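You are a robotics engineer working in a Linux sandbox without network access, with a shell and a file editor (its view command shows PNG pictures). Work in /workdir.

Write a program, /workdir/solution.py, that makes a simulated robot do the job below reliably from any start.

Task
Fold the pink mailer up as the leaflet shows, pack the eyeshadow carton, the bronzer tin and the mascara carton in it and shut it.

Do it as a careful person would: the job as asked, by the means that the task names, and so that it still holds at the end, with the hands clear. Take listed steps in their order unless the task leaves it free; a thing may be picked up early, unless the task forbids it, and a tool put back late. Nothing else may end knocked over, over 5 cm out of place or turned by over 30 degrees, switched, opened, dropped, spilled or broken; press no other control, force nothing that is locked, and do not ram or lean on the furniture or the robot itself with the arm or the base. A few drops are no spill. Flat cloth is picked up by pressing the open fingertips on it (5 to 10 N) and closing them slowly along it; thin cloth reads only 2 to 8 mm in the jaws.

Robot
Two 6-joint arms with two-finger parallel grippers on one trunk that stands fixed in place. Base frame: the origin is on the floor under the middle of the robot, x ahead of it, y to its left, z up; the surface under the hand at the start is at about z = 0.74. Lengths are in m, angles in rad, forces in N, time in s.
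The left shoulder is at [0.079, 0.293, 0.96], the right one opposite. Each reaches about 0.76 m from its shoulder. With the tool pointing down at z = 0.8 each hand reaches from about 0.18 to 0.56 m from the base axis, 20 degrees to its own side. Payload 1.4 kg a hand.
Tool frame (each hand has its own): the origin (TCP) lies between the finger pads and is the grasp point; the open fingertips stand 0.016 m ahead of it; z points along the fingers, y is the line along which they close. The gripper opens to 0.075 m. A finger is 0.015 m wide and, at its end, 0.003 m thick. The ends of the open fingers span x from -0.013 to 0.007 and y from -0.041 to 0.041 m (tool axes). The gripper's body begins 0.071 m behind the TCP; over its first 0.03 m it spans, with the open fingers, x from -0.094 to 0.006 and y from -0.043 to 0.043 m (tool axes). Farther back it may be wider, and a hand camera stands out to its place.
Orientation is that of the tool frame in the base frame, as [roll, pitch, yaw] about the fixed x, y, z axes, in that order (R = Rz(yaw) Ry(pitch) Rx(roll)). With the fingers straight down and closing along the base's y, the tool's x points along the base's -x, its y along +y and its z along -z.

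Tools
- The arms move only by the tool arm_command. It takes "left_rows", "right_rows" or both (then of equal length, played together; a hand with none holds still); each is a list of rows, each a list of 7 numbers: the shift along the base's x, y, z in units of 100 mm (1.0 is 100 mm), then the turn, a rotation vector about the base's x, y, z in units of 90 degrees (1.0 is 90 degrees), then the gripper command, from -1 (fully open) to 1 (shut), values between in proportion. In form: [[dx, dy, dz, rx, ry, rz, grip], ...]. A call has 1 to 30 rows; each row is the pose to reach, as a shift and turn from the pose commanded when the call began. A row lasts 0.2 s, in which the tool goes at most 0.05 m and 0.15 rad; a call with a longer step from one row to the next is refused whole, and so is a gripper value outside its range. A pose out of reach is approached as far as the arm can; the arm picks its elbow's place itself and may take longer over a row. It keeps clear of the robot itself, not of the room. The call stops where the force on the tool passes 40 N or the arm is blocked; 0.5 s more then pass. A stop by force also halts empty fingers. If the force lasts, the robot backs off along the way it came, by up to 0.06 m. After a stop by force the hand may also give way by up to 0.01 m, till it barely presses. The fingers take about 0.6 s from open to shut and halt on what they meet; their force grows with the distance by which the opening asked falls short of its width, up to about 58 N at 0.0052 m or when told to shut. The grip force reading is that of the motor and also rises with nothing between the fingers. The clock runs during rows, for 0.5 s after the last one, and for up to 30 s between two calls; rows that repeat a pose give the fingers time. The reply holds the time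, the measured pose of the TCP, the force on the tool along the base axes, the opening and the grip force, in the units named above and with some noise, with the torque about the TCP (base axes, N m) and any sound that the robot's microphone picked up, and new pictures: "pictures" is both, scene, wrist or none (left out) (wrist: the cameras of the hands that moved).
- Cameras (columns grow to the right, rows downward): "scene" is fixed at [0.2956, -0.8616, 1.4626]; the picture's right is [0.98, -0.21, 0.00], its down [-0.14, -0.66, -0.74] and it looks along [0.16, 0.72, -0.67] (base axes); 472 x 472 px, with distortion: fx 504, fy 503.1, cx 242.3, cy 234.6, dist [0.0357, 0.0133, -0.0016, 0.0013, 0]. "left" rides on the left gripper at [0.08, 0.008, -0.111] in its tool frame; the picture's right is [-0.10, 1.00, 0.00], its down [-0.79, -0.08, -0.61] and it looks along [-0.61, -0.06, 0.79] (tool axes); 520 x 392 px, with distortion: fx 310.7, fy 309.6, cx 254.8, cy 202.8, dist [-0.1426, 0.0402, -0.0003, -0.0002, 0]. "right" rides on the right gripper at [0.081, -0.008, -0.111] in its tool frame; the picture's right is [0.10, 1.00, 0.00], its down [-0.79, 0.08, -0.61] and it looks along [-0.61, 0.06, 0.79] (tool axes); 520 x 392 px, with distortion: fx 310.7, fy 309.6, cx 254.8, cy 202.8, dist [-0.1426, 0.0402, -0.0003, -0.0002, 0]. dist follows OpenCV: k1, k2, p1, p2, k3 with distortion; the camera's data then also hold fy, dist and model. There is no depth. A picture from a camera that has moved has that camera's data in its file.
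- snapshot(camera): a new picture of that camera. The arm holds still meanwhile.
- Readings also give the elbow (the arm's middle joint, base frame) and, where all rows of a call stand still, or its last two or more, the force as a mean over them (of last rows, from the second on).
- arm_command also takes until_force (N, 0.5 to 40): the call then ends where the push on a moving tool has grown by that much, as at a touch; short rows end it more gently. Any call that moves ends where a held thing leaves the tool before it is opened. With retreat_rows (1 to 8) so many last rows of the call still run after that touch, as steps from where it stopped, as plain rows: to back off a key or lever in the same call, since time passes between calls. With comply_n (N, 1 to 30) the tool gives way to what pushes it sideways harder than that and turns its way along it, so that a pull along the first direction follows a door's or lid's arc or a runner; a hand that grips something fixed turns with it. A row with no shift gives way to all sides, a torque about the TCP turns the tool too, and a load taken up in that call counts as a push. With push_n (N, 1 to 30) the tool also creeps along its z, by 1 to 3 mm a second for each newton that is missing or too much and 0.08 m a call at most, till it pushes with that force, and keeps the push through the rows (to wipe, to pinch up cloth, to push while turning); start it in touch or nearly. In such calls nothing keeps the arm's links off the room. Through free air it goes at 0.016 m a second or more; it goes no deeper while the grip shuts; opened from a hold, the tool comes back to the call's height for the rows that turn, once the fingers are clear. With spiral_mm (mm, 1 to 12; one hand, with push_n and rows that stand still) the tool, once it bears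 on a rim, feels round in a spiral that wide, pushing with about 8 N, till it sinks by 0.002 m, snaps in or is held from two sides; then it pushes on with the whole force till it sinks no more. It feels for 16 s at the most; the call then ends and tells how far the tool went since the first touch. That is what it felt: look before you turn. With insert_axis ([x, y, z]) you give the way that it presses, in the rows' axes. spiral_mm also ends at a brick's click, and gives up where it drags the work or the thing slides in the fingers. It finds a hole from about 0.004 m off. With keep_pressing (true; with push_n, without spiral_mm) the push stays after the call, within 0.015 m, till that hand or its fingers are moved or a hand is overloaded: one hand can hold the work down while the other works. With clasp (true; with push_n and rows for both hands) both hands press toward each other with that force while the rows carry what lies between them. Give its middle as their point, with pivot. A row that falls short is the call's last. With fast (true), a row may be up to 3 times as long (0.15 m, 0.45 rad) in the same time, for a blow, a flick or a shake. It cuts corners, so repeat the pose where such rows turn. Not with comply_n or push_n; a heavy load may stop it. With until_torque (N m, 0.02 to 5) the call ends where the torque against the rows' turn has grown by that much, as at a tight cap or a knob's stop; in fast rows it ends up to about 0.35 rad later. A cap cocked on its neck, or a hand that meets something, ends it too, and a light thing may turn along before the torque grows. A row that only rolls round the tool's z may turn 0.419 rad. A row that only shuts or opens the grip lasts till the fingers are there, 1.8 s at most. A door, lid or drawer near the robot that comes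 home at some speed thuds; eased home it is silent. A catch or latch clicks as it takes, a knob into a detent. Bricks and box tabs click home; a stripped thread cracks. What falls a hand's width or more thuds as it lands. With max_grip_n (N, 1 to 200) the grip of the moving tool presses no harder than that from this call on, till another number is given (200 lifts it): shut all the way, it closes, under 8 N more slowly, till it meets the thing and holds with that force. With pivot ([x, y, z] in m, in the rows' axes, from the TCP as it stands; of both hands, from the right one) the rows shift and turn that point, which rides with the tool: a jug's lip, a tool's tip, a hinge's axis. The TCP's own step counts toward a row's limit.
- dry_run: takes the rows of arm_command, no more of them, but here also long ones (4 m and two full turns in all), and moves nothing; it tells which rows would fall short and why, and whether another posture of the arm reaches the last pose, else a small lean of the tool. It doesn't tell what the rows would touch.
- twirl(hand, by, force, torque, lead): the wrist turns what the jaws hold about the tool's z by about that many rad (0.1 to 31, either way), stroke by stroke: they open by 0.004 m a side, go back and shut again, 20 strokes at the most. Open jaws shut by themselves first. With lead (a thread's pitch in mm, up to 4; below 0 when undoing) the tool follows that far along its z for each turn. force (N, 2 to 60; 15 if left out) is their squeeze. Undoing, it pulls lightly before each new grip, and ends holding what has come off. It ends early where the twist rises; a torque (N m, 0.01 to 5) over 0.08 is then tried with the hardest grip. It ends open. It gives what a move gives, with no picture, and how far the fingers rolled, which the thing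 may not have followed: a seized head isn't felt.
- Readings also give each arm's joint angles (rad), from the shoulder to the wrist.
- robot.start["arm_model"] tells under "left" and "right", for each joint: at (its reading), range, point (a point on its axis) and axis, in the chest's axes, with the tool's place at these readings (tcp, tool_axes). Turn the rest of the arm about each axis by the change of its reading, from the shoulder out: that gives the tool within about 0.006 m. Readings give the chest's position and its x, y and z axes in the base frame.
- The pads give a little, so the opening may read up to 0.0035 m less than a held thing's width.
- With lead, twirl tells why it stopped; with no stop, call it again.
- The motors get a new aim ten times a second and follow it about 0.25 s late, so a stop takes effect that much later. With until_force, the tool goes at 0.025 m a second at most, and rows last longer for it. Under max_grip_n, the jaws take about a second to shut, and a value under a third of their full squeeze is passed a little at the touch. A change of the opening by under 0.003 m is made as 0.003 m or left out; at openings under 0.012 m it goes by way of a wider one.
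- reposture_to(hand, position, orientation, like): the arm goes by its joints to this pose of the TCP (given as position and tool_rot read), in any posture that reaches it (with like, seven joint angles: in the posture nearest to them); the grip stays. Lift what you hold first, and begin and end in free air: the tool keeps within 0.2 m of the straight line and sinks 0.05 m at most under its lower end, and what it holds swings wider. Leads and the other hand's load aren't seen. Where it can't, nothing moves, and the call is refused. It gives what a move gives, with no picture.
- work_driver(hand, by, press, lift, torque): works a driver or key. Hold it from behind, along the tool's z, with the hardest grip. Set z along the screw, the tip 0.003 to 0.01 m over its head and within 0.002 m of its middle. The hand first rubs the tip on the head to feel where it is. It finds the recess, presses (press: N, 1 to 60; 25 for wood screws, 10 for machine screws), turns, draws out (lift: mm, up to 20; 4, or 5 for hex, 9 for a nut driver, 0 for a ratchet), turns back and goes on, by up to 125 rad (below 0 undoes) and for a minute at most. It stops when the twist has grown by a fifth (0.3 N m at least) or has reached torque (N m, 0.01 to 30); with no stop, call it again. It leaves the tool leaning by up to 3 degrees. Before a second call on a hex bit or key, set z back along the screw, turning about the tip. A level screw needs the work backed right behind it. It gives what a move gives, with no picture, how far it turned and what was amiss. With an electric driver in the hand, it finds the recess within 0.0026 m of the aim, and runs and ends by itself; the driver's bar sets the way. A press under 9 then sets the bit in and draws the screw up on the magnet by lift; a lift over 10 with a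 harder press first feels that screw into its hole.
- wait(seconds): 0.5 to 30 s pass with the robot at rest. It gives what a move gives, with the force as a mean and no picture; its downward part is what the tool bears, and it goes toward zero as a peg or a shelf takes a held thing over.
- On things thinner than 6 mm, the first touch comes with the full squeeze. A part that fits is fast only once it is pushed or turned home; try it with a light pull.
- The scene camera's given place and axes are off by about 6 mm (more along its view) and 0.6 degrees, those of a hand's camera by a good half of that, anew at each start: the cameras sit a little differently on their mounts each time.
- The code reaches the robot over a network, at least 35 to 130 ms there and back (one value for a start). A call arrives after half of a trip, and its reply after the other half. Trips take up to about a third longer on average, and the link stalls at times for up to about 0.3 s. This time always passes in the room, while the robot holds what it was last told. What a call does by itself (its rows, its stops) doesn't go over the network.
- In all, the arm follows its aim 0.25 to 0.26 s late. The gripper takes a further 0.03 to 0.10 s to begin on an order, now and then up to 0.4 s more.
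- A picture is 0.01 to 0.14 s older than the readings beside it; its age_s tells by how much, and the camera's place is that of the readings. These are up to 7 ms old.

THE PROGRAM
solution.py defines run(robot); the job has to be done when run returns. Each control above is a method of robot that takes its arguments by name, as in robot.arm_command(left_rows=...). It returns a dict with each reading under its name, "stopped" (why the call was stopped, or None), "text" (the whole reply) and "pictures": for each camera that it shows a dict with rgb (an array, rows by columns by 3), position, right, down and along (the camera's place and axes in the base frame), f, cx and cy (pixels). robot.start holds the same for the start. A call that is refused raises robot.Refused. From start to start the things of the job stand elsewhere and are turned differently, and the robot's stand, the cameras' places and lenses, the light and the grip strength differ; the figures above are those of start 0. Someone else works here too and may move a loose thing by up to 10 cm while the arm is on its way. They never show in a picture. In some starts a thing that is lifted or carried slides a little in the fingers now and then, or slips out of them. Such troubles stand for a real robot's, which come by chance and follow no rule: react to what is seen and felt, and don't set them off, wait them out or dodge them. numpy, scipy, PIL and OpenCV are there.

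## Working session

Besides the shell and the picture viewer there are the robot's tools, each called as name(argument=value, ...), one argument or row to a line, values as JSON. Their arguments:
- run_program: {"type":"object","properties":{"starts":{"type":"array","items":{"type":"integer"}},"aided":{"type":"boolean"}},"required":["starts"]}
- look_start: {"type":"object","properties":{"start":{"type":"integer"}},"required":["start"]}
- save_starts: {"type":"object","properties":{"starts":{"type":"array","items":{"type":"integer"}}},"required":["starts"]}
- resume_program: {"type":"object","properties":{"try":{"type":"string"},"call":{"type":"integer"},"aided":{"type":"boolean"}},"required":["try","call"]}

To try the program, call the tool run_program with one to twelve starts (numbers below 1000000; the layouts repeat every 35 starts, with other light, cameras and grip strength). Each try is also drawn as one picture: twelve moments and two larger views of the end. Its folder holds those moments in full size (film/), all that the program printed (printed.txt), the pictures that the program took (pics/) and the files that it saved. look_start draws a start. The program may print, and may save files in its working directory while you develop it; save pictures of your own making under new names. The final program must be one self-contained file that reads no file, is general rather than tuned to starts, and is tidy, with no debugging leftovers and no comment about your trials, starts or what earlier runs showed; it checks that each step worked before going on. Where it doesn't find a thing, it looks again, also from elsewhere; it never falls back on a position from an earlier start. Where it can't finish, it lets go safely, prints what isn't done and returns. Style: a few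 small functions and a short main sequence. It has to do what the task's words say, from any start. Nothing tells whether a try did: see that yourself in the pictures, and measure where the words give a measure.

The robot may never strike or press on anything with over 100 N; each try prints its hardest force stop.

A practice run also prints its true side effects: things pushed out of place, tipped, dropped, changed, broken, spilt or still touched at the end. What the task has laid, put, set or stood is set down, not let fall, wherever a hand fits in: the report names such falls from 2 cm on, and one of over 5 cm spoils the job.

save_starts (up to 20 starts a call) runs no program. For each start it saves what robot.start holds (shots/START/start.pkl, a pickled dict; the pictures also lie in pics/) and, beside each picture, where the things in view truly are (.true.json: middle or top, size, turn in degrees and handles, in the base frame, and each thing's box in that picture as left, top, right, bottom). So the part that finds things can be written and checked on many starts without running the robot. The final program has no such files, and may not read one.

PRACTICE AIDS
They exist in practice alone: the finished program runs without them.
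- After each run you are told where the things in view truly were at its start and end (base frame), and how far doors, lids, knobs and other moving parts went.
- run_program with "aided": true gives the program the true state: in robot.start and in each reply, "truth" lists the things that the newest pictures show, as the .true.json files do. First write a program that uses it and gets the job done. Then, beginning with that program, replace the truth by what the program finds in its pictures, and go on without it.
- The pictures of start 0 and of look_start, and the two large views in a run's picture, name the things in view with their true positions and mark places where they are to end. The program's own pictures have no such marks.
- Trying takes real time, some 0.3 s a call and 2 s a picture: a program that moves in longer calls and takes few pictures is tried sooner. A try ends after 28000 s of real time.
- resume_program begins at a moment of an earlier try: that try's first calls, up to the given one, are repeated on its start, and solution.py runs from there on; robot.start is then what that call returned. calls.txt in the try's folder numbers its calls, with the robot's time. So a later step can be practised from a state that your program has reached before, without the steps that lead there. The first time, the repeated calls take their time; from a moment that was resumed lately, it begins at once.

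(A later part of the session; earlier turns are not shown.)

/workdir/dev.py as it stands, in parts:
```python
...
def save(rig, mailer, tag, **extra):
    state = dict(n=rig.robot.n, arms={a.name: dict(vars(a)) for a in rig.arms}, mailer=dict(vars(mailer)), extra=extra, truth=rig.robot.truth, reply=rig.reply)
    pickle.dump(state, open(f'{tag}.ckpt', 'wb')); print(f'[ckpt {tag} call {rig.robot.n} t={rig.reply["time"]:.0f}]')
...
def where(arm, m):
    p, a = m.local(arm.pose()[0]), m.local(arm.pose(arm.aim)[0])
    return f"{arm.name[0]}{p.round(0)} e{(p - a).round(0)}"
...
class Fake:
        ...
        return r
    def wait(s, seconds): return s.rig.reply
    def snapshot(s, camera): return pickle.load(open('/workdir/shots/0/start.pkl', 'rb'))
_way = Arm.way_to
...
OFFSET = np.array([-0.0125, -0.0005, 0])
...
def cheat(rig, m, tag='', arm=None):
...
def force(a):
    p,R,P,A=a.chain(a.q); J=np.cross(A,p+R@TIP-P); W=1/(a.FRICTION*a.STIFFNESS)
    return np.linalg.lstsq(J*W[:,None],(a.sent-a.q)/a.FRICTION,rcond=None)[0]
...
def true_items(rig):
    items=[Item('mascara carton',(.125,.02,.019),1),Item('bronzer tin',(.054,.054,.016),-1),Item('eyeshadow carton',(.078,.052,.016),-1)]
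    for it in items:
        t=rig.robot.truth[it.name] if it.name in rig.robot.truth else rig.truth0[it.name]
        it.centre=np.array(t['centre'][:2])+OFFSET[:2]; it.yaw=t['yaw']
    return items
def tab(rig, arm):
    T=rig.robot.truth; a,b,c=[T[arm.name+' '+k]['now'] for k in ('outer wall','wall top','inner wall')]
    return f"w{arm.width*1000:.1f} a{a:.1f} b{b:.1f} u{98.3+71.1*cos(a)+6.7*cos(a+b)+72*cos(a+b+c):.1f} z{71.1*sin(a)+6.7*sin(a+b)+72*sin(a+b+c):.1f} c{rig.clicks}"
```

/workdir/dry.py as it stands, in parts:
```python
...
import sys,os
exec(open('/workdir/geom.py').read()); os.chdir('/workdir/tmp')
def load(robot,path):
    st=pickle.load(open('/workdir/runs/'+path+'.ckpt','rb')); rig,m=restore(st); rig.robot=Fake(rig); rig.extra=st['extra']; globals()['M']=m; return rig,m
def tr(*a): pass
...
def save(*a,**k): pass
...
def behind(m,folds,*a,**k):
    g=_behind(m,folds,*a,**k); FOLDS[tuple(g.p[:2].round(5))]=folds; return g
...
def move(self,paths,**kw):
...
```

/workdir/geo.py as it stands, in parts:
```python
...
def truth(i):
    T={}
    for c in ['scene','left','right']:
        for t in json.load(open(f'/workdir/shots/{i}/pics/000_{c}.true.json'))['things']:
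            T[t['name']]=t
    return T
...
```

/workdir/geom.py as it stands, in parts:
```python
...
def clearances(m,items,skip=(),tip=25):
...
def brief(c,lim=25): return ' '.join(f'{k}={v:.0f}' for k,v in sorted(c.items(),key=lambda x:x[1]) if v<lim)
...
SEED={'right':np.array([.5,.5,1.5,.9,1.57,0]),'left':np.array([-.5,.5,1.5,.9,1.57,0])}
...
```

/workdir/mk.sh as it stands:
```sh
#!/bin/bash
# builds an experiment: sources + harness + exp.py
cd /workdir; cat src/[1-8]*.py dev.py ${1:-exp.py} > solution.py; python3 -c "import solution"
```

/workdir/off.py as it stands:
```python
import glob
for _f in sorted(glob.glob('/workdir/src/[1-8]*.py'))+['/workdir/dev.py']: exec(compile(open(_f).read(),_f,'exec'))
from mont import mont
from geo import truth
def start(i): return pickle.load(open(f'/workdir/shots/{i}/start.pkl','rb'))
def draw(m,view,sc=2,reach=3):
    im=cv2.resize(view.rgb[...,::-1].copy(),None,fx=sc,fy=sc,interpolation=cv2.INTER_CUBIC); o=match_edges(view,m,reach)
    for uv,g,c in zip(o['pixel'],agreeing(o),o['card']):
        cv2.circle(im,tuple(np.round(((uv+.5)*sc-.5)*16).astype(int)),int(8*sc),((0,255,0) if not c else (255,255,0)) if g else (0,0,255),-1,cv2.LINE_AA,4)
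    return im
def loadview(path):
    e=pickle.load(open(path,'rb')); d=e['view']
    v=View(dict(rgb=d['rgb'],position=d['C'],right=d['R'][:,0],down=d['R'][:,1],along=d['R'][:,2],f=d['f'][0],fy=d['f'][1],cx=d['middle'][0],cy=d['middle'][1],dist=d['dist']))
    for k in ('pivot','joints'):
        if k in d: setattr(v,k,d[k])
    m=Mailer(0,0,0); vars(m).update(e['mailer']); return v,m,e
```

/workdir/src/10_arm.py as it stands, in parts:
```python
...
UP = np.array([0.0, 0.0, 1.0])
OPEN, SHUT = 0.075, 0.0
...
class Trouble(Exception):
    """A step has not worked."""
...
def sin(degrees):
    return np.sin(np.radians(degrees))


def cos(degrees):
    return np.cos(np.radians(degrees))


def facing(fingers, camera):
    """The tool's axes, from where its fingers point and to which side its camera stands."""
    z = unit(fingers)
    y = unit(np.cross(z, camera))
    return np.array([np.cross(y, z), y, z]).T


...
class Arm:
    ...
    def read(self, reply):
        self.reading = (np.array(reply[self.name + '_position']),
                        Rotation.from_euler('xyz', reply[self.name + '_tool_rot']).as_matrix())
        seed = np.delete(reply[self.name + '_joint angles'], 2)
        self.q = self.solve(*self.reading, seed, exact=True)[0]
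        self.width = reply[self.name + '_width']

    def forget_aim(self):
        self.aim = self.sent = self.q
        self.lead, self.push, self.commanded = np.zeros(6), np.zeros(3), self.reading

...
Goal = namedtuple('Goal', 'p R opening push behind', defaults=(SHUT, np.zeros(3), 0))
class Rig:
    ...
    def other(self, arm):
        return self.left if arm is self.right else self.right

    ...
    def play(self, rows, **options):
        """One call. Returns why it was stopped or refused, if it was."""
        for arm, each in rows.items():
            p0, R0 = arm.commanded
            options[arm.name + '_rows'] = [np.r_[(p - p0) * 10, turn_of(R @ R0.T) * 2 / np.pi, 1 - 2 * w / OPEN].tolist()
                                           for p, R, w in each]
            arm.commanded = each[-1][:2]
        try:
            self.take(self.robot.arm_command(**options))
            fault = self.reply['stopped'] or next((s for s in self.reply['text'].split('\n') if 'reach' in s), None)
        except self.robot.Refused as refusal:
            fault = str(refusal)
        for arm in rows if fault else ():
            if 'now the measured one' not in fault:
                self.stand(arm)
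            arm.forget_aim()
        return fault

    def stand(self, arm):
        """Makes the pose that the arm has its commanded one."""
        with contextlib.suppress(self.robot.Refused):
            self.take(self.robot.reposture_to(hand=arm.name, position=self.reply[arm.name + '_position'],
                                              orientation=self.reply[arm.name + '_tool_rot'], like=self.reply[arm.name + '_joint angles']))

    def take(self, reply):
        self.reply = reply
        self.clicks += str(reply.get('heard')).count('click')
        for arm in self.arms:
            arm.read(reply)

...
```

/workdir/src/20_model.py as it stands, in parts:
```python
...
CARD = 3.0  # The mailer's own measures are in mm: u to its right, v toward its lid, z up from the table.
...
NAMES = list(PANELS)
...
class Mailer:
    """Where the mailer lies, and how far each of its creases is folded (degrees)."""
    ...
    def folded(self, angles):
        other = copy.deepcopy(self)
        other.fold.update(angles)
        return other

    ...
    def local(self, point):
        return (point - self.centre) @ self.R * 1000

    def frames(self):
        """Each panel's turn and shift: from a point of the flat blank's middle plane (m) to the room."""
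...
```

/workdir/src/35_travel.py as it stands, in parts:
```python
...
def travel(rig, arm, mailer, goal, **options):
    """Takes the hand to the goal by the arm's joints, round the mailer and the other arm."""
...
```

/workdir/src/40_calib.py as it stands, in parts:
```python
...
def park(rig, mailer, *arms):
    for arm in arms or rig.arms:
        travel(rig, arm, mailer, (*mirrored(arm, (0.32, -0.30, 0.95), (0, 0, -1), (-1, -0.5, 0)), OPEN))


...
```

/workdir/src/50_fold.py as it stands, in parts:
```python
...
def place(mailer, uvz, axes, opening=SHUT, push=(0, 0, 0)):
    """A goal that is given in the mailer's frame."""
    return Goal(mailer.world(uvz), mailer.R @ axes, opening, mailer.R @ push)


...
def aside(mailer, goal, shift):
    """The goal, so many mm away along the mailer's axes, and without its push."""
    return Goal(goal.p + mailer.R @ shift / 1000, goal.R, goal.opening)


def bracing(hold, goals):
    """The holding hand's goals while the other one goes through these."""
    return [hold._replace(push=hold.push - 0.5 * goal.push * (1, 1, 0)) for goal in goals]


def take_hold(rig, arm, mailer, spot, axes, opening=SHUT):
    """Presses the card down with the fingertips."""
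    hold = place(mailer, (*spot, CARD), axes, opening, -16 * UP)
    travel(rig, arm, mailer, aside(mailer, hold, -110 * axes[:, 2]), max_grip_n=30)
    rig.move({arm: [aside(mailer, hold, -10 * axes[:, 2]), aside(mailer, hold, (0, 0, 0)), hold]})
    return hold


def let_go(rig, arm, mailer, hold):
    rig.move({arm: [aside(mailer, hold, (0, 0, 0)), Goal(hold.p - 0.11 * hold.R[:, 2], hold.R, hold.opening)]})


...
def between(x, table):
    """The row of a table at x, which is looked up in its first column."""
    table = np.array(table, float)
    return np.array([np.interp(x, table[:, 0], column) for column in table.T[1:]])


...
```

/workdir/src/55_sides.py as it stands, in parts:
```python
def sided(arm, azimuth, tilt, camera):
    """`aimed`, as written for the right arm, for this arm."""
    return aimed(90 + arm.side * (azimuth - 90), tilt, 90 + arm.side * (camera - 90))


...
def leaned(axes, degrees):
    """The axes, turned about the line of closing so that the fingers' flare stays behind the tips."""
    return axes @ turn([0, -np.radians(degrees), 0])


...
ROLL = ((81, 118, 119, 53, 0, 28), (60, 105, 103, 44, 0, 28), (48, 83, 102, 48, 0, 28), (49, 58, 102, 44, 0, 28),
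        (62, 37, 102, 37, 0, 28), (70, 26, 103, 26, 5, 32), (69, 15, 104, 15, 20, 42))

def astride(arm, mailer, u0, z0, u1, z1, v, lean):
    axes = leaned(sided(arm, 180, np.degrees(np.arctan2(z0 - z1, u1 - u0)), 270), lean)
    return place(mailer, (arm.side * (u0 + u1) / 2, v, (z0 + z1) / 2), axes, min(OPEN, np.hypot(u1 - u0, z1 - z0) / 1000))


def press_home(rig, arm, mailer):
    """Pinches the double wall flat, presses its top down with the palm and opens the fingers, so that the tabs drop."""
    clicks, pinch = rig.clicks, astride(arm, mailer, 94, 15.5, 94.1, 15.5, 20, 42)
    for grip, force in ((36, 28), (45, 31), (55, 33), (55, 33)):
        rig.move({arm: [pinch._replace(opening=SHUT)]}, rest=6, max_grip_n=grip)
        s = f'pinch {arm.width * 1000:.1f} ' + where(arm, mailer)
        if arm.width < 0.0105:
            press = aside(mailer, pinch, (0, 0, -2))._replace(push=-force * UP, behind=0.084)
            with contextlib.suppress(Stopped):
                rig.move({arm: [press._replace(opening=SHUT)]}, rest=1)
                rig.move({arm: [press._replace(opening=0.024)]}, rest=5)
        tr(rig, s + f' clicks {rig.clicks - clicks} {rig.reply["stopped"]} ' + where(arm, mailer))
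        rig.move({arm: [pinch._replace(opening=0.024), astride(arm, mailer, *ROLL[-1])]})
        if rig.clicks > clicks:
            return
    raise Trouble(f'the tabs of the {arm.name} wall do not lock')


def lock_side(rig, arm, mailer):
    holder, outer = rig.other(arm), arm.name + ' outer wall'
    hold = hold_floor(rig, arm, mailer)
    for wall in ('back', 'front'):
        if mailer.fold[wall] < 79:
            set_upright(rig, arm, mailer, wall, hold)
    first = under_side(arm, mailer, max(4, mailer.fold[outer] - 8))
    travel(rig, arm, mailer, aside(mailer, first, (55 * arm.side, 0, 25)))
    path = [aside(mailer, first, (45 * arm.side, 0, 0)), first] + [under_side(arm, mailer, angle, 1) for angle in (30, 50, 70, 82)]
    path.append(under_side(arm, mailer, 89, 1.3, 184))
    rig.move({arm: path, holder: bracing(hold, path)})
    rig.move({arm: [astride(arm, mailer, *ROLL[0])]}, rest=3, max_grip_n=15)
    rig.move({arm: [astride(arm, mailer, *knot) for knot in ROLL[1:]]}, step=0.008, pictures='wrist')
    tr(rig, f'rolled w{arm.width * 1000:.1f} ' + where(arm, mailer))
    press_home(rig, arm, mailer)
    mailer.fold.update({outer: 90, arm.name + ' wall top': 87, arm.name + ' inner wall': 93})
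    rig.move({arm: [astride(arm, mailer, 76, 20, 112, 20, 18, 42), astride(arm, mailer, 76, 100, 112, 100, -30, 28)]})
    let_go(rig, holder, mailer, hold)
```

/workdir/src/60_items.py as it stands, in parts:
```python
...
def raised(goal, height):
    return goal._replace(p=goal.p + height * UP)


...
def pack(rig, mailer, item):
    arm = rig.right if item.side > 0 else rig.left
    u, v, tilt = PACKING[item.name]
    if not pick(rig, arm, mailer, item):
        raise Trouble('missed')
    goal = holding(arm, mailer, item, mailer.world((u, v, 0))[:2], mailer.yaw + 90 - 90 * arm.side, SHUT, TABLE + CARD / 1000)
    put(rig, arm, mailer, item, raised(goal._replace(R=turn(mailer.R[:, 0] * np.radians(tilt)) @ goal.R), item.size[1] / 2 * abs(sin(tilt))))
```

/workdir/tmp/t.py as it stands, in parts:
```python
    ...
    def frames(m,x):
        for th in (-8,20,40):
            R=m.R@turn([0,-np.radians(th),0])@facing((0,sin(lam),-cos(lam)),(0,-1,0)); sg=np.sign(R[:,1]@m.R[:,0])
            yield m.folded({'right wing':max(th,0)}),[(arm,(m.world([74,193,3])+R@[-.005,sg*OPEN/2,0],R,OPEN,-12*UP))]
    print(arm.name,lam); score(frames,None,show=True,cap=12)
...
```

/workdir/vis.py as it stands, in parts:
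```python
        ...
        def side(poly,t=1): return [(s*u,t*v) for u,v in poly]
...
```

```bash
cd /workdir && python3 - <<'E'
s=open('src/55_sides.py').read()
s=s.replace("(70, 26, 103, 26, 5, 32), (69, 15, 104, 15, 20, 42))","(70, 26, 103, 26, 5, 32), (70, 17, 104, 17, 16, 35))")
a=s.index('def press_home'); b=s.index('def lock_side')
s=s[:a]+'''def press_home(rig, arm, mailer):
    """Pinches the double wall flat, no harder than it takes, and presses its top down with the palm till the tabs click."""
    clicks, pinch = rig.clicks, astride(arm, mailer, 94, 17, 94.1, 17, 16, 35)._replace(opening=SHUT)
    press = aside(mailer, pinch, (0, 0, -7))._replace(push=-32 * UP, behind=0.084)
    for attempt in range(4):
        for grip in (9, 11, 14, 18, 24, 32):
            rig.move({arm: [pinch]}, rest=7, max_grip_n=grip)
            if arm.width < 0.0097:
                break
        s = f'G{grip} ' + tab(rig, arm)
        with contextlib.suppress(Stopped):
            rig.move({arm: [press]}, rest=10)
            s += ' | ' + tab(rig, arm)
            rig.move({arm: [press._replace(opening=0.02)]}, rest=4)
        tr(rig, s + f' | {tab(rig, arm)} {rig.reply["stopped"]} ' + where(arm, mailer))
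        rig.move({arm: [aside(mailer, pinch, (-4 * arm.side, 0, 3))._replace(opening=0.02)]})
        if rig.clicks > clicks:
            return
    raise Trouble(f'the tabs of the {arm.name} wall do not lock')


'''+s[b:]
s=s.replace("astride(arm, mailer, 76, 20, 112, 20, 18, 42)","astride(arm, mailer, 76, 24, 112, 24, 12, 35)")
open('src/55_sides.py','w').write(s)
E
cat > exp.py <<'E'
def run(robot):
    rig, m = load(robot, '053_start19/moved')
    L, R = rig.arms
    for a in (L,R):
        lock_side(rig,a,m); park(rig,m); cheat(rig,m,'locked')
    save(rig,m,'locked')
    for it in true_items(rig):
        pack(rig,m,it); park(rig,m); cheat(rig,m,'packed'); t=rig.robot.truth[it.name]
        if 'centre' in t: print(m.local(t['centre']+OFFSET).round(),t['yaw']-m.yaw)
    save(rig,m,'packed')
E
./mk.sh; python3 dry.py
```

```text
lock_side:134 l:LIW=-1
lock_side:135 l:LIW=-1
lock_side:136 hands=-2 l:LIW=-1
lock_side:134 r:RIW=-1
lock_side:135 r:RIW=-1
lock_side:136 r:RIW=-1 hands=0
travel put:50 0.1s end room -22 ball 26
put:53 l:front=2
dry ok
```

resume_program(
  try="053_start19",
  call=210,
  aided=true,
)

```text
start 19: the program crashed; ended at 657 s after 53 calls; force stops 1, the hardest at 60 N; side effects: none; picture: runs/057_start19/film.png
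truly, at the start (base frame, m): pink mailer middle [0.379, -0.035, 0.741], turned -87.0 degrees; eyeshadow carton middle [0.289, 0.272, 0.748], turned 73.0 degrees; pink mailer inside top [0.383, -0.035, 0.743], turned -87.0 degrees; bronzer tin middle [0.4, 0.297, 0.748], turned -75.0 degrees; mascara carton middle [0.331, -0.357, 0.749], turned -54.0 degrees; pink mailer right front ear middle [0.295, -0.16, 0.741], turned to -0.0 degrees (shut 90.0, open 0.0); pink mailer left front ear middle [0.283, 0.08, 0.741], turned to -0.0 degrees (shut 90.0, open 0.0); pink mailer left wall top middle [0.37, 0.137, 0.741], turned to 0.0 degrees (shut 90.0, open 0.0); pink mailer left outer wall middle [0.372, 0.099, 0.741], turned to -0.0 degrees (shut 90.0, open 0.0); pink mailer left inner wall middle [0.368, 0.176, 0.741], turned to 0.0 degrees (shut 90.0, open 0.0); pink mailer right outer wall middle [0.386, -0.169, 0.741], turned to -0.0 degrees (shut 90.0, open 0.0); pink mailer front wall middle [0.288, -0.04, 0.741], turned to 0.0 degrees (shut 90.0, open 0.0); pink mailer right wall top middle [0.388, -0.208, 0.741], turned to 0.0 degrees (shut 90.0, open 0.0); pink mailer right inner wall middle [0.39, -0.246, 0.741], turned to 0.0 degrees (shut 90.0, open 0.0); pink mailer left back ear middle [0.464, 0.089, 0.741], turned to 0.0 degrees (shut 90.0, open 0.0); pink mailer right back ear middle [0.476, -0.15, 0.741], turned to 0.0 degrees (shut 90.0, open 0.0)
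truly, at the end (base frame, m): pink mailer middle [0.437, -0.007, 0.741], turned -90.0 degrees; eyeshadow carton middle [0.289, 0.272, 0.748], turned 73.0 degrees; pink mailer inside top [0.441, -0.007, 0.743], turned -90.0 degrees; bronzer tin middle [0.511, 0.285, 0.748], turned -72.0 degrees; mascara carton middle [0.326, -0.359, 0.749], turned -52.0 degrees; pink mailer left lid wing middle [0.496, 0.107, 0.867], turned to 0.0 degrees (shut 90.0, open 0.0); pink mailer left wall top middle [0.436, 0.089, 0.813], turned to 86.2 degrees (shut 90.0, open 0.0); pink mailer left back ear middle [0.468, 0.089, 0.776], turned to 89.5 degrees (shut 90.0, open 0.0); pink mailer left outer wall middle [0.436, 0.092, 0.777], turned to 89.6 degrees (shut 90.0, open 0.0); pink mailer left inner wall middle [0.437, 0.085, 0.778], turned to 93.2 degrees (shut 90.0, open 0.0); pink mailer left front ear middle [0.405, 0.088, 0.776], turned to 89.5 degrees (shut 90.0, open 0.0); pink mailer right lid wing middle [0.498, -0.12, 0.867], turned to 0.0 degrees (shut 90.0, open 0.0); pink mailer right wall top middle [0.438, -0.102, 0.812], turned to 93.6 degrees (shut 90.0, open 0.0); pink mailer lid middle [0.497, -0.006, 0.867], turned to -1.4 degrees (shut 90.0, open 0.0); pink mailer tuck flap middle [0.501, -0.006, 0.954], turned to -0.2 degrees (shut 90.0, open 0.0); red t-shirt middle [0.551, 0.511, 0.778], its own corners (two of the hem, then the upper outer ends) [[0.563, 0.419, 0.744], [0.534, 0.525, 0.742], [0.683, 0.435, 0.752], [0.495, 0.444, 0.741]], the middle of its top edge [0.584, 0.624, 0.744], 12% lying open
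truly, parts that move: pink mailer right front ear turns from 90 (shut) to 0 (open) degrees: -0 at the start, -0 to 95.3 on the way, 89.5 at the end; pink mailer left front ear turns from 90 (shut) to 0 (open) degrees: -0 at the start, -0 to 95.1 on the way, 89.5 at the end; pink mailer left wall top turns from 90 (shut) to 0 (open) degrees: 0 at the start, 0 to 86.3 on the way, 86.2 at the end; pink mailer left outer wall turns from 90 (shut) to 0 (open) degrees: -0 at the start, -0 to 90.6 on the way, 89.6 at the end; pink mailer left inner wall turns from 90 (shut) to 0 (open) degrees: 0 at the start, 0 to 110.8 on the way, 93.2 at the end; pink mailer right outer wall turns from 90 (shut) to 0 (open) degrees: -0 at the start, -0 to 90.4 on the way, 89.6 at the end; pink mailer front wall turns from 90 (shut) to 0 (open) degrees: 0 at the start, 0 to 89.3 on the way, 89.3 at the end; pink mailer right wall top turns from 90 (shut) to 0 (open) degrees: 0 at the start, 0 to 99 on the way, 93.6 at the end
rolled w28.5 l[-84.  15.  21.] e[ 3. -1.  4.] @427,-1,0,-90,0 BW=81 FW=86 LBE=91 LFE=91 LIW=88 LOW=90 LWT=74 RBE=93 RFE=95 ROW=11
G9 w9.0 a90.0 b69.2 u92.0 z1.5 c0 | w9.0 a89.9 b74.5 u92.1 z0.9 c0 | w19.8 a89.5 b85.5 u91.0 z-0.3 c2 None l[-88.  17.   8.] e[ 6.  1. -2.] BW=83 LBE=89 LFE=90 LIW=94 LWT=86
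== locked BW=87 FW=88
rolled w35.1 r[82. 17. 20.] e[-5.  1.  3.] lid=-2 RFE=93 RIW=56 ROW=90 RWT=99
G32 w8.7 a89.9 b71.7 u92.1 z1.2 c2 | w8.7 a90.3 b79.6 u92.1 z0.3 c4 | w19.8 a89.7 b94.1 u91.4 z-1.3 c4 stopped in row 1 (right hand): the force on the tool passed its limit at 60 N (the readings are from after the stop); the commanded pose is now the measured one r[92. 14. 11.] e[0. 0. 0.] RFE=90 RIW=86 RWT=94
== locked 
[ckpt locked call 247 t=608]
picked mascara carton 22.2 
== packed @437,-7,0,-90,0 BW=89
[ 352. -111.    9.] 38.0
picked bronzer tin 0.0 
Traceback (most recent call last):
  File "solution.py", line 1250, in run
    pack(rig,m,it); park(rig,m); cheat(rig,m,'packed'); t=rig.robot.truth[it.name]
    ~~~~^^^^^^^^^^
  File "solution.py", line 1131, in pack
    raise Trouble('missed')
<run_path>.Trouble: missed
```

View /workdir/runs/057_start19/film.png

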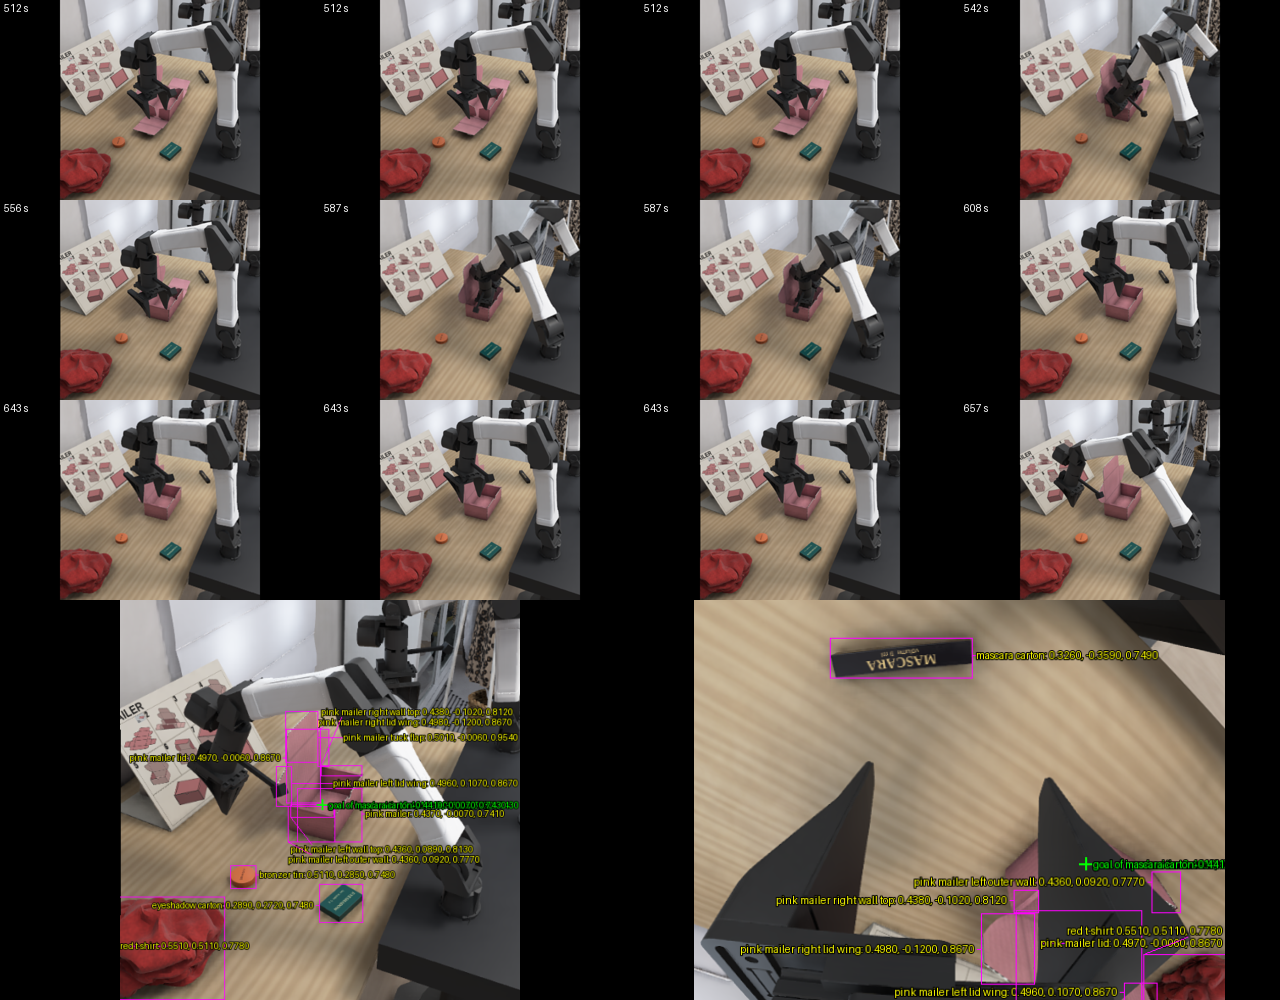

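```bash
cd /workdir && tail -18 runs/057_start19/calls.txt | tr '\n' ';'; python3 - <<'E'
import pickle
s=pickle.load(open('runs/057_start19/locked.ckpt','rb'))
for k in ('mascara carton','bronzer tin','eyeshadow carton'): print({a:b for a,b in s['truth'][k].items() if a!='box'})
E
```

```text
246 608.3 s arm_command;247 608.3 s snapshot;248 611.3 s arm_command;249 613.5 s arm_command;250 621.1 s arm_command;251 622.9 s arm_command;252 628.4 s arm_command;253 630.1 s arm_command;254 631.7 s arm_command;255 632.9 s arm_command;256 635.7 s arm_command;257 636.9 s arm_command;258 643.2 s arm_command;259 643.3 s snapshot;260 645.4 s arm_command;261 647.6 s arm_command;262 654.7 s arm_command;263 656.5 s arm_command;{'name': 'mascara carton', 'centre': [0.331, -0.357, 0.749], 'size': [0.125, 0.02, 0.019], 'yaw': -54.0, 'tilt': 0, 'foot_top_z': [0.74, 0.759], 'n': 247}
{'name': 'bronzer tin', 'centre': [0.511, 0.285, 0.748], 'size': [0.054, 0.054, 0.016], 'yaw': -72.0, 'tilt': 0, 'foot_top_z': [0.74, 0.756], 'n': 247}
{'name': 'eyeshadow carton', 'centre': [0.289, 0.272, 0.748], 'size': [0.078, 0.052, 0.016], 'yaw': 73.0, 'tilt': 0, 'foot_top_z': [0.74, 0.756], 'n': 247}
```

```bash
cd /workdir
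python3 - <<'E'
s=open('src/55_sides.py').read()
a=s.index('def press_home'); b=s.index('def lock_side')
s=s[:a]+'''def pinch_flat(rig, arm, pinch):
    """Shuts the fingers on the double wall no harder than it takes to bring its halves together. Returns that force."""
    for grip in (9, 11, 14, 18, 24, 32, 45):
        rig.move({arm: [pinch._replace(opening=SHUT)]}, rest=7, max_grip_n=grip)
        if arm.width < 0.0097:
            break
    return grip


def press_home(rig, arm, mailer):
    """Presses the flat double wall's top down with the palm till its tabs click into the floor."""
    clicks, pinch = rig.clicks, astride(arm, mailer, 85, 17, 103, 17, 16, 35)
    press = aside(mailer, pinch, (0, 0, -7))._replace(push=-31 * UP, behind=0.084)
    for attempt in range(6):
        grip = pinch_flat(rig, arm, pinch)
        s = f'G{grip} ' + tab(rig, arm)
        if grip <= 14 + 3 * attempt:
            with contextlib.suppress(Stopped):
                rig.move({arm: [press._replace(opening=SHUT)]}, rest=10)
                s += ' | ' + tab(rig, arm)
                rig.move({arm: [press]}, rest=4)
        tr(rig, s + f' | {tab(rig, arm)} {rig.reply["stopped"]} ' + where(arm, mailer))
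        rig.move({arm: [aside(mailer, pinch, (-3 * arm.side, 0, 3))]}, rest=1)
        if rig.clicks > clicks:
            return
    raise Trouble(f'the tabs of the {arm.name} wall do not lock')


'''+s[b:]
open('src/55_sides.py','w').write(s)
s=open('src/50_fold.py').read()
s=s.replace('''def take_hold(rig, arm, mailer, spot, axes, opening=SHUT):
    """Presses the card down with the fingertips."""
    hold = place(mailer, (*spot, CARD), axes, opening, -16 * UP)''','''def take_hold(rig, arm, mailer, spot, axes, opening=SHUT, height=CARD, force=16):
    """Presses the card down with the fingertips."""
    hold = place(mailer, (*spot, height), axes, opening, -force * UP)''')
open('src/50_fold.py','w').write(s)
E
cat > t1.py <<'E'
exec(open('/workdir/geom.py').read())
BOX={'front':89,'back':89}
for s in ('left','right'): BOX.update({s+' outer wall':90,s+' wall top':88,s+' inner wall':92,s+' front ear':90,s+' back ear':90})
def holder(m,t=54,v=-14): return place(m,(-95,v,74.5),sided(LA,180,t,0),.05,-13*UP)
def flapgoal(m,beta,cam,u=55,x=28):
    R,t=(e[NAMES.index('flap')] for e in m.frames()); z=R@(-sin(beta),-cos(beta),0); c=cam*R@(cos(beta),-sin(beta),0)
    return Goal(t+R@(u,237+x,0)/1000,facing(z,c),SHUT)
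for xc in (.385,.42):
  m0=Mailer(xc,0,-90).folded(BOX)
  print(xc,'holder',brief(clearances(m0.folded({'left wing':87,'right wing':87,'lid':50}),[(LA,holder(m0),SEED['left'])],tip=10)[0],20))
  for beta in (35,50,65):
    for cam in (1,-1):
      q=SEED['right']; out=[]
      for phi,psi in ((0,0),(-5,40),(-10,75),(-15,100),(-15,115)):
        m=m0.folded({'lid':phi,'flap':psi,'left wing':87,'right wing':87})
        c,qs=clearances(m,[(RA,flapgoal(m,beta,cam),q),(LA,holder(m),SEED['left'])],skip=('flap',),tip=10); q=qs[0]
        out.append(brief({k:v for k,v in c.items() if k[0]!='l'},8))
      print(' ',beta,cam,' | '.join(out))
E
python3 t1.py
```

```text
0.385 holder l:LW=5
  35 1  |  |  | r:lim=-8 r:RW=2 | r:lim=-706 r:plat=-32 r:ROW=8
  35 -1  |  |  | r:lim=-14 r:RW=-1 | r:lim=-569 r:ROW=-1
  50 1  |  |  | r:lim=-58 r:RW=-0 | r:lim=-688 r:plat=-18 r:ROW=2
  50 -1  |  |  | r:RW=2 | r:lim=-308 r:RW=-1
  65 1  |  |  | r:lim=-38 r:RW=-1 | r:lim=-461 r:RIW=-1
  65 -1  |  | r:RW=6 | r:RW=1 | r:lim=-113 r:RW=-1
0.42 holder l:LW=5
  35 1  |  |  | r:RW=3 | r:lim=-514 r:RBE=-1
  35 -1  |  |  | r:RW=1 | r:lim=-385 r:RW=3
  50 1  |  |  | r:RW=1 | r:lim=-474 r:ROW=-1
  50 -1  |  |  | r:RW=2 | r:lim=-188 r:RW=-1
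  65 1  |  |  | r:RW=2 | r:lim=-300 r:RW=-1
  65 -1  |  | r:RW=6 | r:RW=1 | r:lim=-30 r:RW=-1
```

```bash
cd /workdir && cat > src/70_lid.py <<'E'


# ------------------------------------------------------------------------------ the lid

RIM = 74.5  # the height of the walls


def hold_rim(rig, arm, mailer):
    """The other hand presses on the top of the side wall that is on its side."""
    holder = rig.other(arm)
    return take_hold(rig, holder, mailer, (96 * holder.side, -14), sided(holder, 180, 54, 0), 0.05, RIM, 12)


WING_AIMS = ((0, 180, 61, 278), (45, 185, 59, 278), (95, 150, 53, 239), (150, 106, 48, 235))


def fold_wing(rig, arm, mailer, hold, top):
    name, holder = arm.name + ' wing', rig.other(arm)

    def goal(angle, force=0, gap=0):
        give = {name: angle, 'lid': mailer.fold['lid'] + 2 * force * cos(angle)}
        return behind(mailer, give, name, (131 * arm.side, 174), sided(arm, *between(angle, WING_AIMS)), force, gap)

    first = goal(mailer.fold[name], 0, 16)
    travel(rig, arm, mailer, aside(mailer, first, (45 * arm.side, 0, 20)), max_grip_n=30)
    rig.move({arm: [first]})
    for angles in np.linspace(mailer.fold[name], top, 9).reshape(3, 3):
        path = [goal(angle, 2.4) for angle in angles]
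        rig.move({arm: path, holder: bracing(hold, path)}, pictures='wrist')
        tr(rig, name + f' {angles[-1]:.0f} ' + where(arm, mailer))
    rig.take(rig.robot.wait(seconds=8))
    path = [goal(angle) for angle in (125, 105, 85, 70)]
    rig.move({arm: path + [aside(mailer, path[-1], (60 * arm.side, 0, 20))], holder: bracing(hold, path)})
    mailer.fold[name] = 0.595 * top


def crease_flap(rig, arm, mailer, hold, top):
    """Takes the tuck flap by its corner and bends it forward, while the lid leans back a little."""
    def goal(lid, flap, opening=SHUT, back=0):
        R, t = (each[NAMES.index('flap')] for each in mailer.folded({'lid': lid, 'flap': flap}).frames())
        axes = facing(R @ (-arm.side * sin(42), -cos(42), 0), R @ (-arm.side * cos(42), sin(42), 0))
        return Goal(t + R @ (48 * arm.side, 268, 0) / 1000 - back * axes[:, 2], axes, opening)

    lid, flap = mailer.fold['lid'], mailer.fold['flap']
    travel(rig, arm, mailer, goal(lid, flap, 0.05, 0.07), max_grip_n=25)
    rig.move({arm: [goal(lid, flap, 0.05)]})
    rig.move({arm: [goal(lid, flap)]}, rest=5, pictures='wrist')
    tr(rig, f'flap pinched {arm.width * 1000:.1f} ' + where(arm, mailer))
    rig.move({arm: [goal(min(0, 85 - angle, -angle / 8), angle) for angle in np.linspace(flap, top, 5)[1:]]}, pictures='both')
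    tr(rig, f'flap bent {arm.width * 1000:.1f} ' + where(arm, mailer))
    rig.take(rig.robot.wait(seconds=8))
    rest = 0.58 * top
    rig.move({arm: [goal(-8, 80), goal(0, rest)]})
    rig.move({arm: [goal(0, rest, 0.04)]}, rest=2)
    rig.move({arm: [goal(0, rest, 0.04, 0.06)]})
    mailer.fold.update(lid=0, flap=rest)


# as the lid comes down: its angle and the flap's
TUCK = ((8, 80), (22, 100), (38, 112), (50, 118), (58, 118), (66, 110), (71, 103))


def tuck_flap(rig, arm, mailer, hold):
    """One fingertip on the flap draws the lid down and bends the flap in behind the front wall."""
    def goal(lid, flap, force=0, gap=0):
        lean = np.interp(lid + flap, (60, 120, 170), (0, 18, 42))
        axes = facing((-0.3 * arm.side, sin(lean), -cos(lean)), (arm.side, 0, 0))
        return behind(mailer, {'lid': lid, 'flap': flap}, 'flap', (-10 * arm.side, 275), axes, force, gap)

    lid, flap = mailer.fold['lid'], mailer.fold['flap']
    travel(rig, arm, mailer, goal(lid, flap, 0, 40), max_grip_n=30)
    rig.move({arm: [goal(lid, flap)]})
    for angles in TUCK:
        path = [goal(*angles, 3.5)]
        rig.move({arm: path, rig.other(arm): bracing(hold, path)}, step=0.008, pictures='scene')
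        tr(rig, f'tuck {angles} ' + where(arm, mailer))
    rig.move({arm: [goal(*TUCK[-1], 0, 15), aside(mailer, goal(*TUCK[-1], 0, 30), (0, 0, 70))], rig.other(arm): [hold]})
    mailer.fold.update(lid=68, flap=100)


def press_lid(rig, arm, mailer):
    """Presses the lid down from above."""
    def goal(lid, force=0, gap=0):
        return behind(mailer, {'lid': lid}, 'lid', (0, 215), sided(arm, 150, 15, 255), force, gap)

    travel(rig, arm, mailer, goal(mailer.fold['lid'], 0, 30), max_grip_n=30)
    for g in (goal(mailer.fold['lid'], 2), goal(80, 6), goal(90, 10), goal(90, 20)):
        rig.move({arm: [g]}, step=0.008, pictures='scene')
        tr(rig, f'press c{rig.clicks} ' + where(arm, mailer))
    rig.take(rig.robot.wait(seconds=15))
    rig.move({arm: [goal(90), goal(90, 0, 60)]})
    mailer.fold.update(lid=90, flap=90)
E
cat > exp.py <<'E'
def run(robot):
    rig, m = load(robot, '057_start19/locked')
    L, R = rig.arms
    for a in (L,R):
        hold=hold_rim(rig,a,m); tr(rig,'hold '+where(rig.other(a),m))
        fold_wing(rig,a,m,hold,148); cheat(rig,m,'wing',a)
        if a is L: let_go(rig,R,m,hold); park(rig,m); cheat(rig,m)
    save(rig,m,'wings',hold=hold)
    crease_flap(rig,R,m,hold,104); cheat(rig,m,'flap',R)
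    save(rig,m,'flap',hold=hold)
    tuck_flap(rig,R,m,hold); let_go(rig,L,m,hold); park(rig,m); cheat(rig,m,'tucked')
    save(rig,m,'tucked')
    press_lid(rig,R,m); park(rig,m); cheat(rig,m,'shut')
    rig.take(rig.robot.wait(seconds=20)); cheat(rig,m,'later')
E
./mk.sh; LIM=6 python3 dry.py
```

```text
fold_wing:29 l:LW=2
fold_wing:29 r:RW=3
crease_flap:47 r:flap=-1
crease_flap:49 r:lid=-1 r:flap=4Traceback (most recent call last):
  File "/workdir/dry.py", line 35, in <module>
    exec(open('/workdir/'+(sys.argv[1] if len(sys.argv)>1 else 'exp.py')).read()); run(None); print('dry ok')
                                                                                   ~~~^^^^^^
  File "<string>", line 11, in run
  File "/workdir/src/70_lid.py", line 71, in tuck_flap
    travel(rig, arm, mailer, goal(lid, flap, 0, 40), max_grip_n=30)
    ~~~~~~^^^^^^^^^^^^^^^^^^^^^^^^^^^^^^^^^^^^^^^^^^^^^^^^^^^^^^^^^
  File "/workdir/src/35_travel.py", line 72, in travel
    raise Trouble(f"a pose is out of the {arm.name} arm's reach")
Trouble: a pose is out of the right arm's reach
```

```bash
cd /workdir && python3 - <<'E'
s=open('src/70_lid.py').read()
s=s.replace('''        lean = np.interp(lid + flap, (60, 120, 170), (0, 18, 42))
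        axes = facing((-0.3 * arm.side, sin(lean), -cos(lean)), (arm.side, 0, 0))
''','''        axes = sided(arm, *between(lid + flap, ((60, 160, 42, 0), (120, 130, 38, 0), (170, 110, 45, 5))))
''')
s=s.replace("(0, 215), sided(arm, 150, 15, 255)","(0, 215), sided(arm, 150, 20, 255)")
open('src/70_lid.py','w').write(s)
E
./mk.sh; LIM=6 python3 dry.py
```

```text
fold_wing:29 l:LW=2
fold_wing:29 r:RW=3
crease_flap:47 r:flap=-1
crease_flap:49 r:lid=-1 r:flap=4
dry ok
```

resume_program(
  try="057_start19",
  call=247,
  aided=true,
)

```text
start 19: the program crashed; ended at 677 s after 28 calls; force stops 1, the hardest at 60 N; side effects: gift left side is still touched; picture: runs/058_start19/film.png
truly, at the start (base frame, m): pink mailer middle [0.379, -0.035, 0.741], turned -87.0 degrees; eyeshadow carton middle [0.289, 0.272, 0.748], turned 73.0 degrees; pink mailer inside top [0.383, -0.035, 0.743], turned -87.0 degrees; bronzer tin middle [0.4, 0.297, 0.748], turned -75.0 degrees; mascara carton middle [0.331, -0.357, 0.749], turned -54.0 degrees; pink mailer right front ear middle [0.295, -0.16, 0.741], turned to -0.0 degrees (shut 90.0, open 0.0); pink mailer left front ear middle [0.283, 0.08, 0.741], turned to -0.0 degrees (shut 90.0, open 0.0); pink mailer left wall top middle [0.37, 0.137, 0.741], turned to 0.0 degrees (shut 90.0, open 0.0); pink mailer left outer wall middle [0.372, 0.099, 0.741], turned to -0.0 degrees (shut 90.0, open 0.0); pink mailer left inner wall middle [0.368, 0.176, 0.741], turned to 0.0 degrees (shut 90.0, open 0.0); pink mailer right outer wall middle [0.386, -0.169, 0.741], turned to -0.0 degrees (shut 90.0, open 0.0); pink mailer front wall middle [0.288, -0.04, 0.741], turned to 0.0 degrees (shut 90.0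, open 0.0); pink mailer right wall top middle [0.388, -0.208, 0.741], turned to 0.0 degrees (shut 90.0, open 0.0); pink mailer right inner wall middle [0.39, -0.246, 0.741], turned to 0.0 degrees (shut 90.0, open 0.0); pink mailer left back ear middle [0.464, 0.089, 0.741], turned to 0.0 degrees (shut 90.0, open 0.0); pink mailer right back ear middle [0.476, -0.15, 0.741], turned to 0.0 degrees (shut 90.0, open 0.0)
truly, at the end (base frame, m): pink mailer middle [0.359, -0.007, 0.741], turned -126.0 degrees; eyeshadow carton middle [0.289, 0.272, 0.748], turned 73.0 degrees; bronzer tin middle [0.511, 0.285, 0.748], turned -72.0 degrees; pink mailer left wall top middle [0.416, 0.069, 0.813], turned to 85.9 degrees (shut 90.0, open 0.0); pink mailer left front ear middle [0.39, 0.088, 0.776], turned to 90.0 degrees (shut 90.0, open 0.0); pink mailer left outer wall middle [0.418, 0.072, 0.777], turned to 89.6 degrees (shut 90.0, open 0.0); pink mailer right lid wing middle [0.335, -0.13, 0.867], turned to 1.4 degrees (shut 90.0, open 0.0); pink mailer left lid wing middle [0.47, 0.052, 0.867], turned to -1.0 degrees (shut 90.0, open 0.0); pink mailer front wall middle [0.313, 0.026, 0.777], turned to 89.5 degrees (shut 90.0, open 0.0); pink mailer lid middle [0.402, -0.039, 0.867], turned to 1.5 degrees (shut 90.0, open 0.0); pink mailer right wall top middle [0.303, -0.084, 0.812], turned to 93.1 degrees (shut 90.0, open 0.0); pink mailer back wall middle [0.405, -0.041, 0.777], turned to 90.8 degrees (shut 90.0, open 0.0); pink mailer tuck flap middle [0.4, -0.037, 0.954], turned to -0.2 degrees (shut 90.0, open 0.0); pink mailer right outer wall middle [0.301, -0.087, 0.777], turned to 89.6 degrees (shut 90.0, open 0.0); pink mailer right inner wall middle [0.305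, -0.081, 0.777], turned to 86.3 degrees (shut 90.0, open 0.0); leaflet middle [0.826, -0.009, 0.873], turned -96.0 degrees
truly, parts that move: pink mailer right front ear turns from 90 (shut) to 0 (open) degrees: -0 at the start, -0 to 95.3 on the way, 90 at the end; pink mailer left front ear turns from 90 (shut) to 0 (open) degrees: -0 at the start, -0 to 95.1 on the way, 90 at the end; pink mailer left wall top turns from 90 (shut) to 0 (open) degrees: 0 at the start, 0 to 86.3 on the way, 85.9 at the end; pink mailer left outer wall turns from 90 (shut) to 0 (open) degrees: -0 at the start, -0 to 90.6 on the way, 89.6 at the end; pink mailer left inner wall turns from 90 (shut) to 0 (open) degrees: 0 at the start, 0 to 110.8 on the way, 93.3 at the end; pink mailer right outer wall turns from 90 (shut) to 0 (open) degrees: -0 at the start, -0 to 90.4 on the way, 89.6 at the end; pink mailer front wall turns from 90 (shut) to 0 (open) degrees: 0 at the start, 0 to 89.5 on the way, 89.5 at the end; pink mailer right wall top turns from 90 (shut) to 0 (open) degrees: 0 at the start, 0 to 99 on the way, 93.1 at the end
hold r[131. -53.  12.] e[ 35. -39. -63.] @427,0,0,-90,0 BW=89 FW=89 LBE=90 LFE=90 LIW=93 LOW=90 LWT=86 RBE=90 RFE=90 RIW=86 ROW=90 RWT=94
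left wing 37 l[-98.  61. 160.] e[26. 29. 41.] @422,-2,0,-88,0
left wing 92 l[-63.  48. 165.] e[25. 33. 45.] @409,-14,0,-84,0
left wing 148 l[-34.  92. 190.] e[16. 56. 69.] @428,-23,13,-100,7 lid=2
== wing @411,-28,0,-91,0
==  @413,-3,0,-94,0
hold l[-98.  -1.  80.] e[-2. 13.  6.] @415,-2,0,-97,0
right wing 37 r[125.   6. 105.] e[  1. -22. -11.] @392,-6,1,-110,0 RLW=2
right wing 92 r[ 87.  -2. 111.] e[ -1. -13.  -7.] @379,-7,0,-117,0 BW=91
right wing 148 r[ 54.  32. 118.] e[ 3.  0. -3.] @363,-8,2,-125,1 lid=6
== wing @359,-7,0,-126,0 lid=2
Traceback (most recent call last):
  File "solution.py", line 1348, in run
    save(rig,m,'wings',hold=hold)
    ~~~~^^^^^^^^^^^^^^^^^^^^^^^^^
  File "solution.py", line 1256, in save
    pickle.dump(state, open(f'{tag}.ckpt', 'wb')); print(f'[ckpt {tag} call {rig.robot.n} t={rig.reply["time"]:.0f}]')
    ~~~~~~~~~~~^^^^^^^^^^^^^^^^^^^^^^^^^^^^^^^^^^
_pickle.PicklingError: Can't pickle <class '<run_path>.Goal'>: import of module '<run_path>' failed
```

```bash
cd /workdir
python3 - <<'E'
s=open('src/10_arm.py').read()
old=s[s.index("        for arm in rows if fault else ():"):s.index("    def stand(self, arm)")]
new='''        for arm in self.arms if fault else ():
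            pressing = np.linalg.norm(arm.push) > 5
            if arm in rows or not pressing or 'passed its limit' in fault:
                if 'now the measured one' not in fault or not (arm in rows or pressing):
                    self.stand(arm)
                arm.forget_aim()
        return fault

'''
s=s.replace(old,new)
open('src/10_arm.py','w').write(s)
s=open('src/70_lid.py').read()
a=s.index('RIM ='); b=s.index('WING_AIMS =')
s=s[:a]+'''def hold_box(rig, arm, mailer):
    """The other hand pinches the front wall and presses the box down by it."""
    holder = rig.other(arm)
    loose = place(mailer, (35 * holder.side, -56.5, 32), leaned(sided(holder, 0, 0, 0), 28), 0.04)
    travel(rig, holder, mailer, raised(loose, 0.07), max_grip_n=30)
    rig.move({holder: [loose]})
    rig.move({holder: [loose._replace(opening=SHUT)]}, rest=5)
    hold = loose._replace(opening=SHUT, push=-12 * UP)
    rig.move({holder: [hold]})
    return hold


def leave_box(rig, holder, hold):
    loose = Goal(hold.p, hold.R, 0.04)
    rig.move({holder: [loose._replace(opening=SHUT), loose]}, rest=2)
    rig.move({holder: [raised(loose, 0.075)]})


'''+s[b:]
a=s.index('def tuck_flap'); b=s.index('def press_lid')
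s=s[:a]+'''def tuck_flap(rig, arm, mailer):
    """One fingertip on the flap draws the lid down and bends the flap in, while the other hand backs the box."""
    def goal(lid, flap, force=0, gap=0):
        axes = sided(arm, *between(lid + flap, ((60, 160, 42, 0), (120, 130, 38, 0), (170, 110, 45, 5))))
        return behind(mailer, {'lid': lid, 'flap': flap}, 'flap', (-40 * arm.side, 275), axes, force, gap)

    other, lid, flap = rig.other(arm), mailer.fold['lid'], mailer.fold['flap']
    stop = place(mailer, (62 * other.side, 62, 22), sided(other, 202, 55, 292))
    travel(rig, other, mailer, aside(mailer, stop, (50 * other.side, 35, 20)))
    rig.move({other: [aside(mailer, stop, (0, 12, 0)), stop]})
    travel(rig, arm, mailer, goal(lid, flap, 0, 40), max_grip_n=30)
    rig.move({arm: [goal(lid, flap)]})
    for angles in TUCK:
        rig.move({arm: [goal(*angles, 3.5)]}, step=0.008, pictures='scene')
        tr(rig, f'tuck {angles} ' + where(arm, mailer))
    rig.move({arm: [goal(*TUCK[-1], 0, 15), aside(mailer, goal(*TUCK[-1], 0, 30), (0, 0, 70))]})
    rig.move({other: [aside(mailer, stop, (0, 12, 0)), aside(mailer, stop, (50 * other.side, 35, 20))]})
    mailer.fold.update(lid=68, flap=100)


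'''+s[b:]
open('src/70_lid.py','w').write(s)
s=open('src/50_fold.py').read()
s=s.replace(", height=CARD, force=16):","):").replace("(*spot, height), axes, opening, -force * UP)","(*spot, CARD), axes, opening, -16 * UP)")
open('src/50_fold.py','w').write(s)
s=open('dev.py').read()
s=s.replace("extra=extra,","extra={k:tuple(v) if isinstance(v,Goal) else v for k,v in extra.items()},")
s=s.replace("    def wait(s, seconds): return s.rig.reply","    def wait(s, seconds): return s.rig.reply\n    def reposture_to(s, **k): return s.rig.reply")
open('dev.py','w').write(s)
E
cat > exp.py <<'E'
def run(robot):
    rig, m = load(robot, '057_start19/locked')
    L, R = rig.arms
    for a in rig.arms: rig.stand(a); a.forget_aim()
    for a in (L,R):
        hold=hold_box(rig,a,m); tr(rig,f'hold {rig.other(a).width*1000:.1f} '+where(rig.other(a),m))
        fold_wing(rig,a,m,hold,148); cheat(rig,m,'wing',a)
        if a is L: leave_box(rig,R,hold); park(rig,m); cheat(rig,m)
    save(rig,m,'wings',hold=hold)
    crease_flap(rig,R,m,hold,104); cheat(rig,m,'flap',R); leave_box(rig,L,hold); park(rig,m); cheat(rig,m)
    save(rig,m,'flap')
    tuck_flap(rig,R,m); park(rig,m); cheat(rig,m,'tucked')
    save(rig,m,'tucked')
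    press_lid(rig,R,m); park(rig,m); cheat(rig,m,'shut')
    rig.take(rig.robot.wait(seconds=20)); cheat(rig,m,'later')
E
./mk.sh; LIM=8 python3 dry.py
```

```text
hold_box:11 r:front=-1
hold_box:13 r:front=-1
fold_wing:35 r:front=-1
fold_wing:38 r:front=-1 l:LW=2
fold_wing:38 r:front=-1
fold_wing:38 hands=-17 r:front=-1
fold_wing:42 r:front=-1
leave_box:19 r:front=-1
hold_box:11 l:front=-1
hold_box:13 l:front=-1
fold_wing:35 l:front=-1
fold_wing:38 l:front=-1 r:RW=3
fold_wing:38 l:front=-1
fold_wing:38 hands=-18 l:front=-1
fold_wing:42 l:front=-1
crease_flap:55 l:front=-1
crease_flap:56 r:flap=-1 l:front=-1
crease_flap:58 r:lid=-1 l:front=-1 r:flap=4
crease_flap:62 l:front=-1
crease_flap:63 l:front=-1
crease_flap:64 l:front=-1
leave_box:19 l:linkcard=-9 l:front=-1Traceback (most recent call last):
  File "/workdir/dry.py", line 35, in <module>
    exec(open('/workdir/'+(sys.argv[1] if len(sys.argv)>1 else 'exp.py')).read()); run(None); print('dry ok')
                                                                                   ~~~^^^^^^
  File "<string>", line 12, in run
  File "/workdir/src/70_lid.py", line 80, in tuck_flap
    travel(rig, other, mailer, aside(mailer, stop, (50 * other.side, 35, 20)))
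    ~~~~~~^^^^^^^^^^^^^^^^^^^^^^^^^^^^^^^^^^^^^^^^^^^^^^^^^^^^^^^^^^^^^^^^^^^^
  File "/workdir/src/35_travel.py", line 72, in travel
    raise Trouble(f"a pose is out of the {arm.name} arm's reach")
Trouble: a pose is out of the left arm's reach
```

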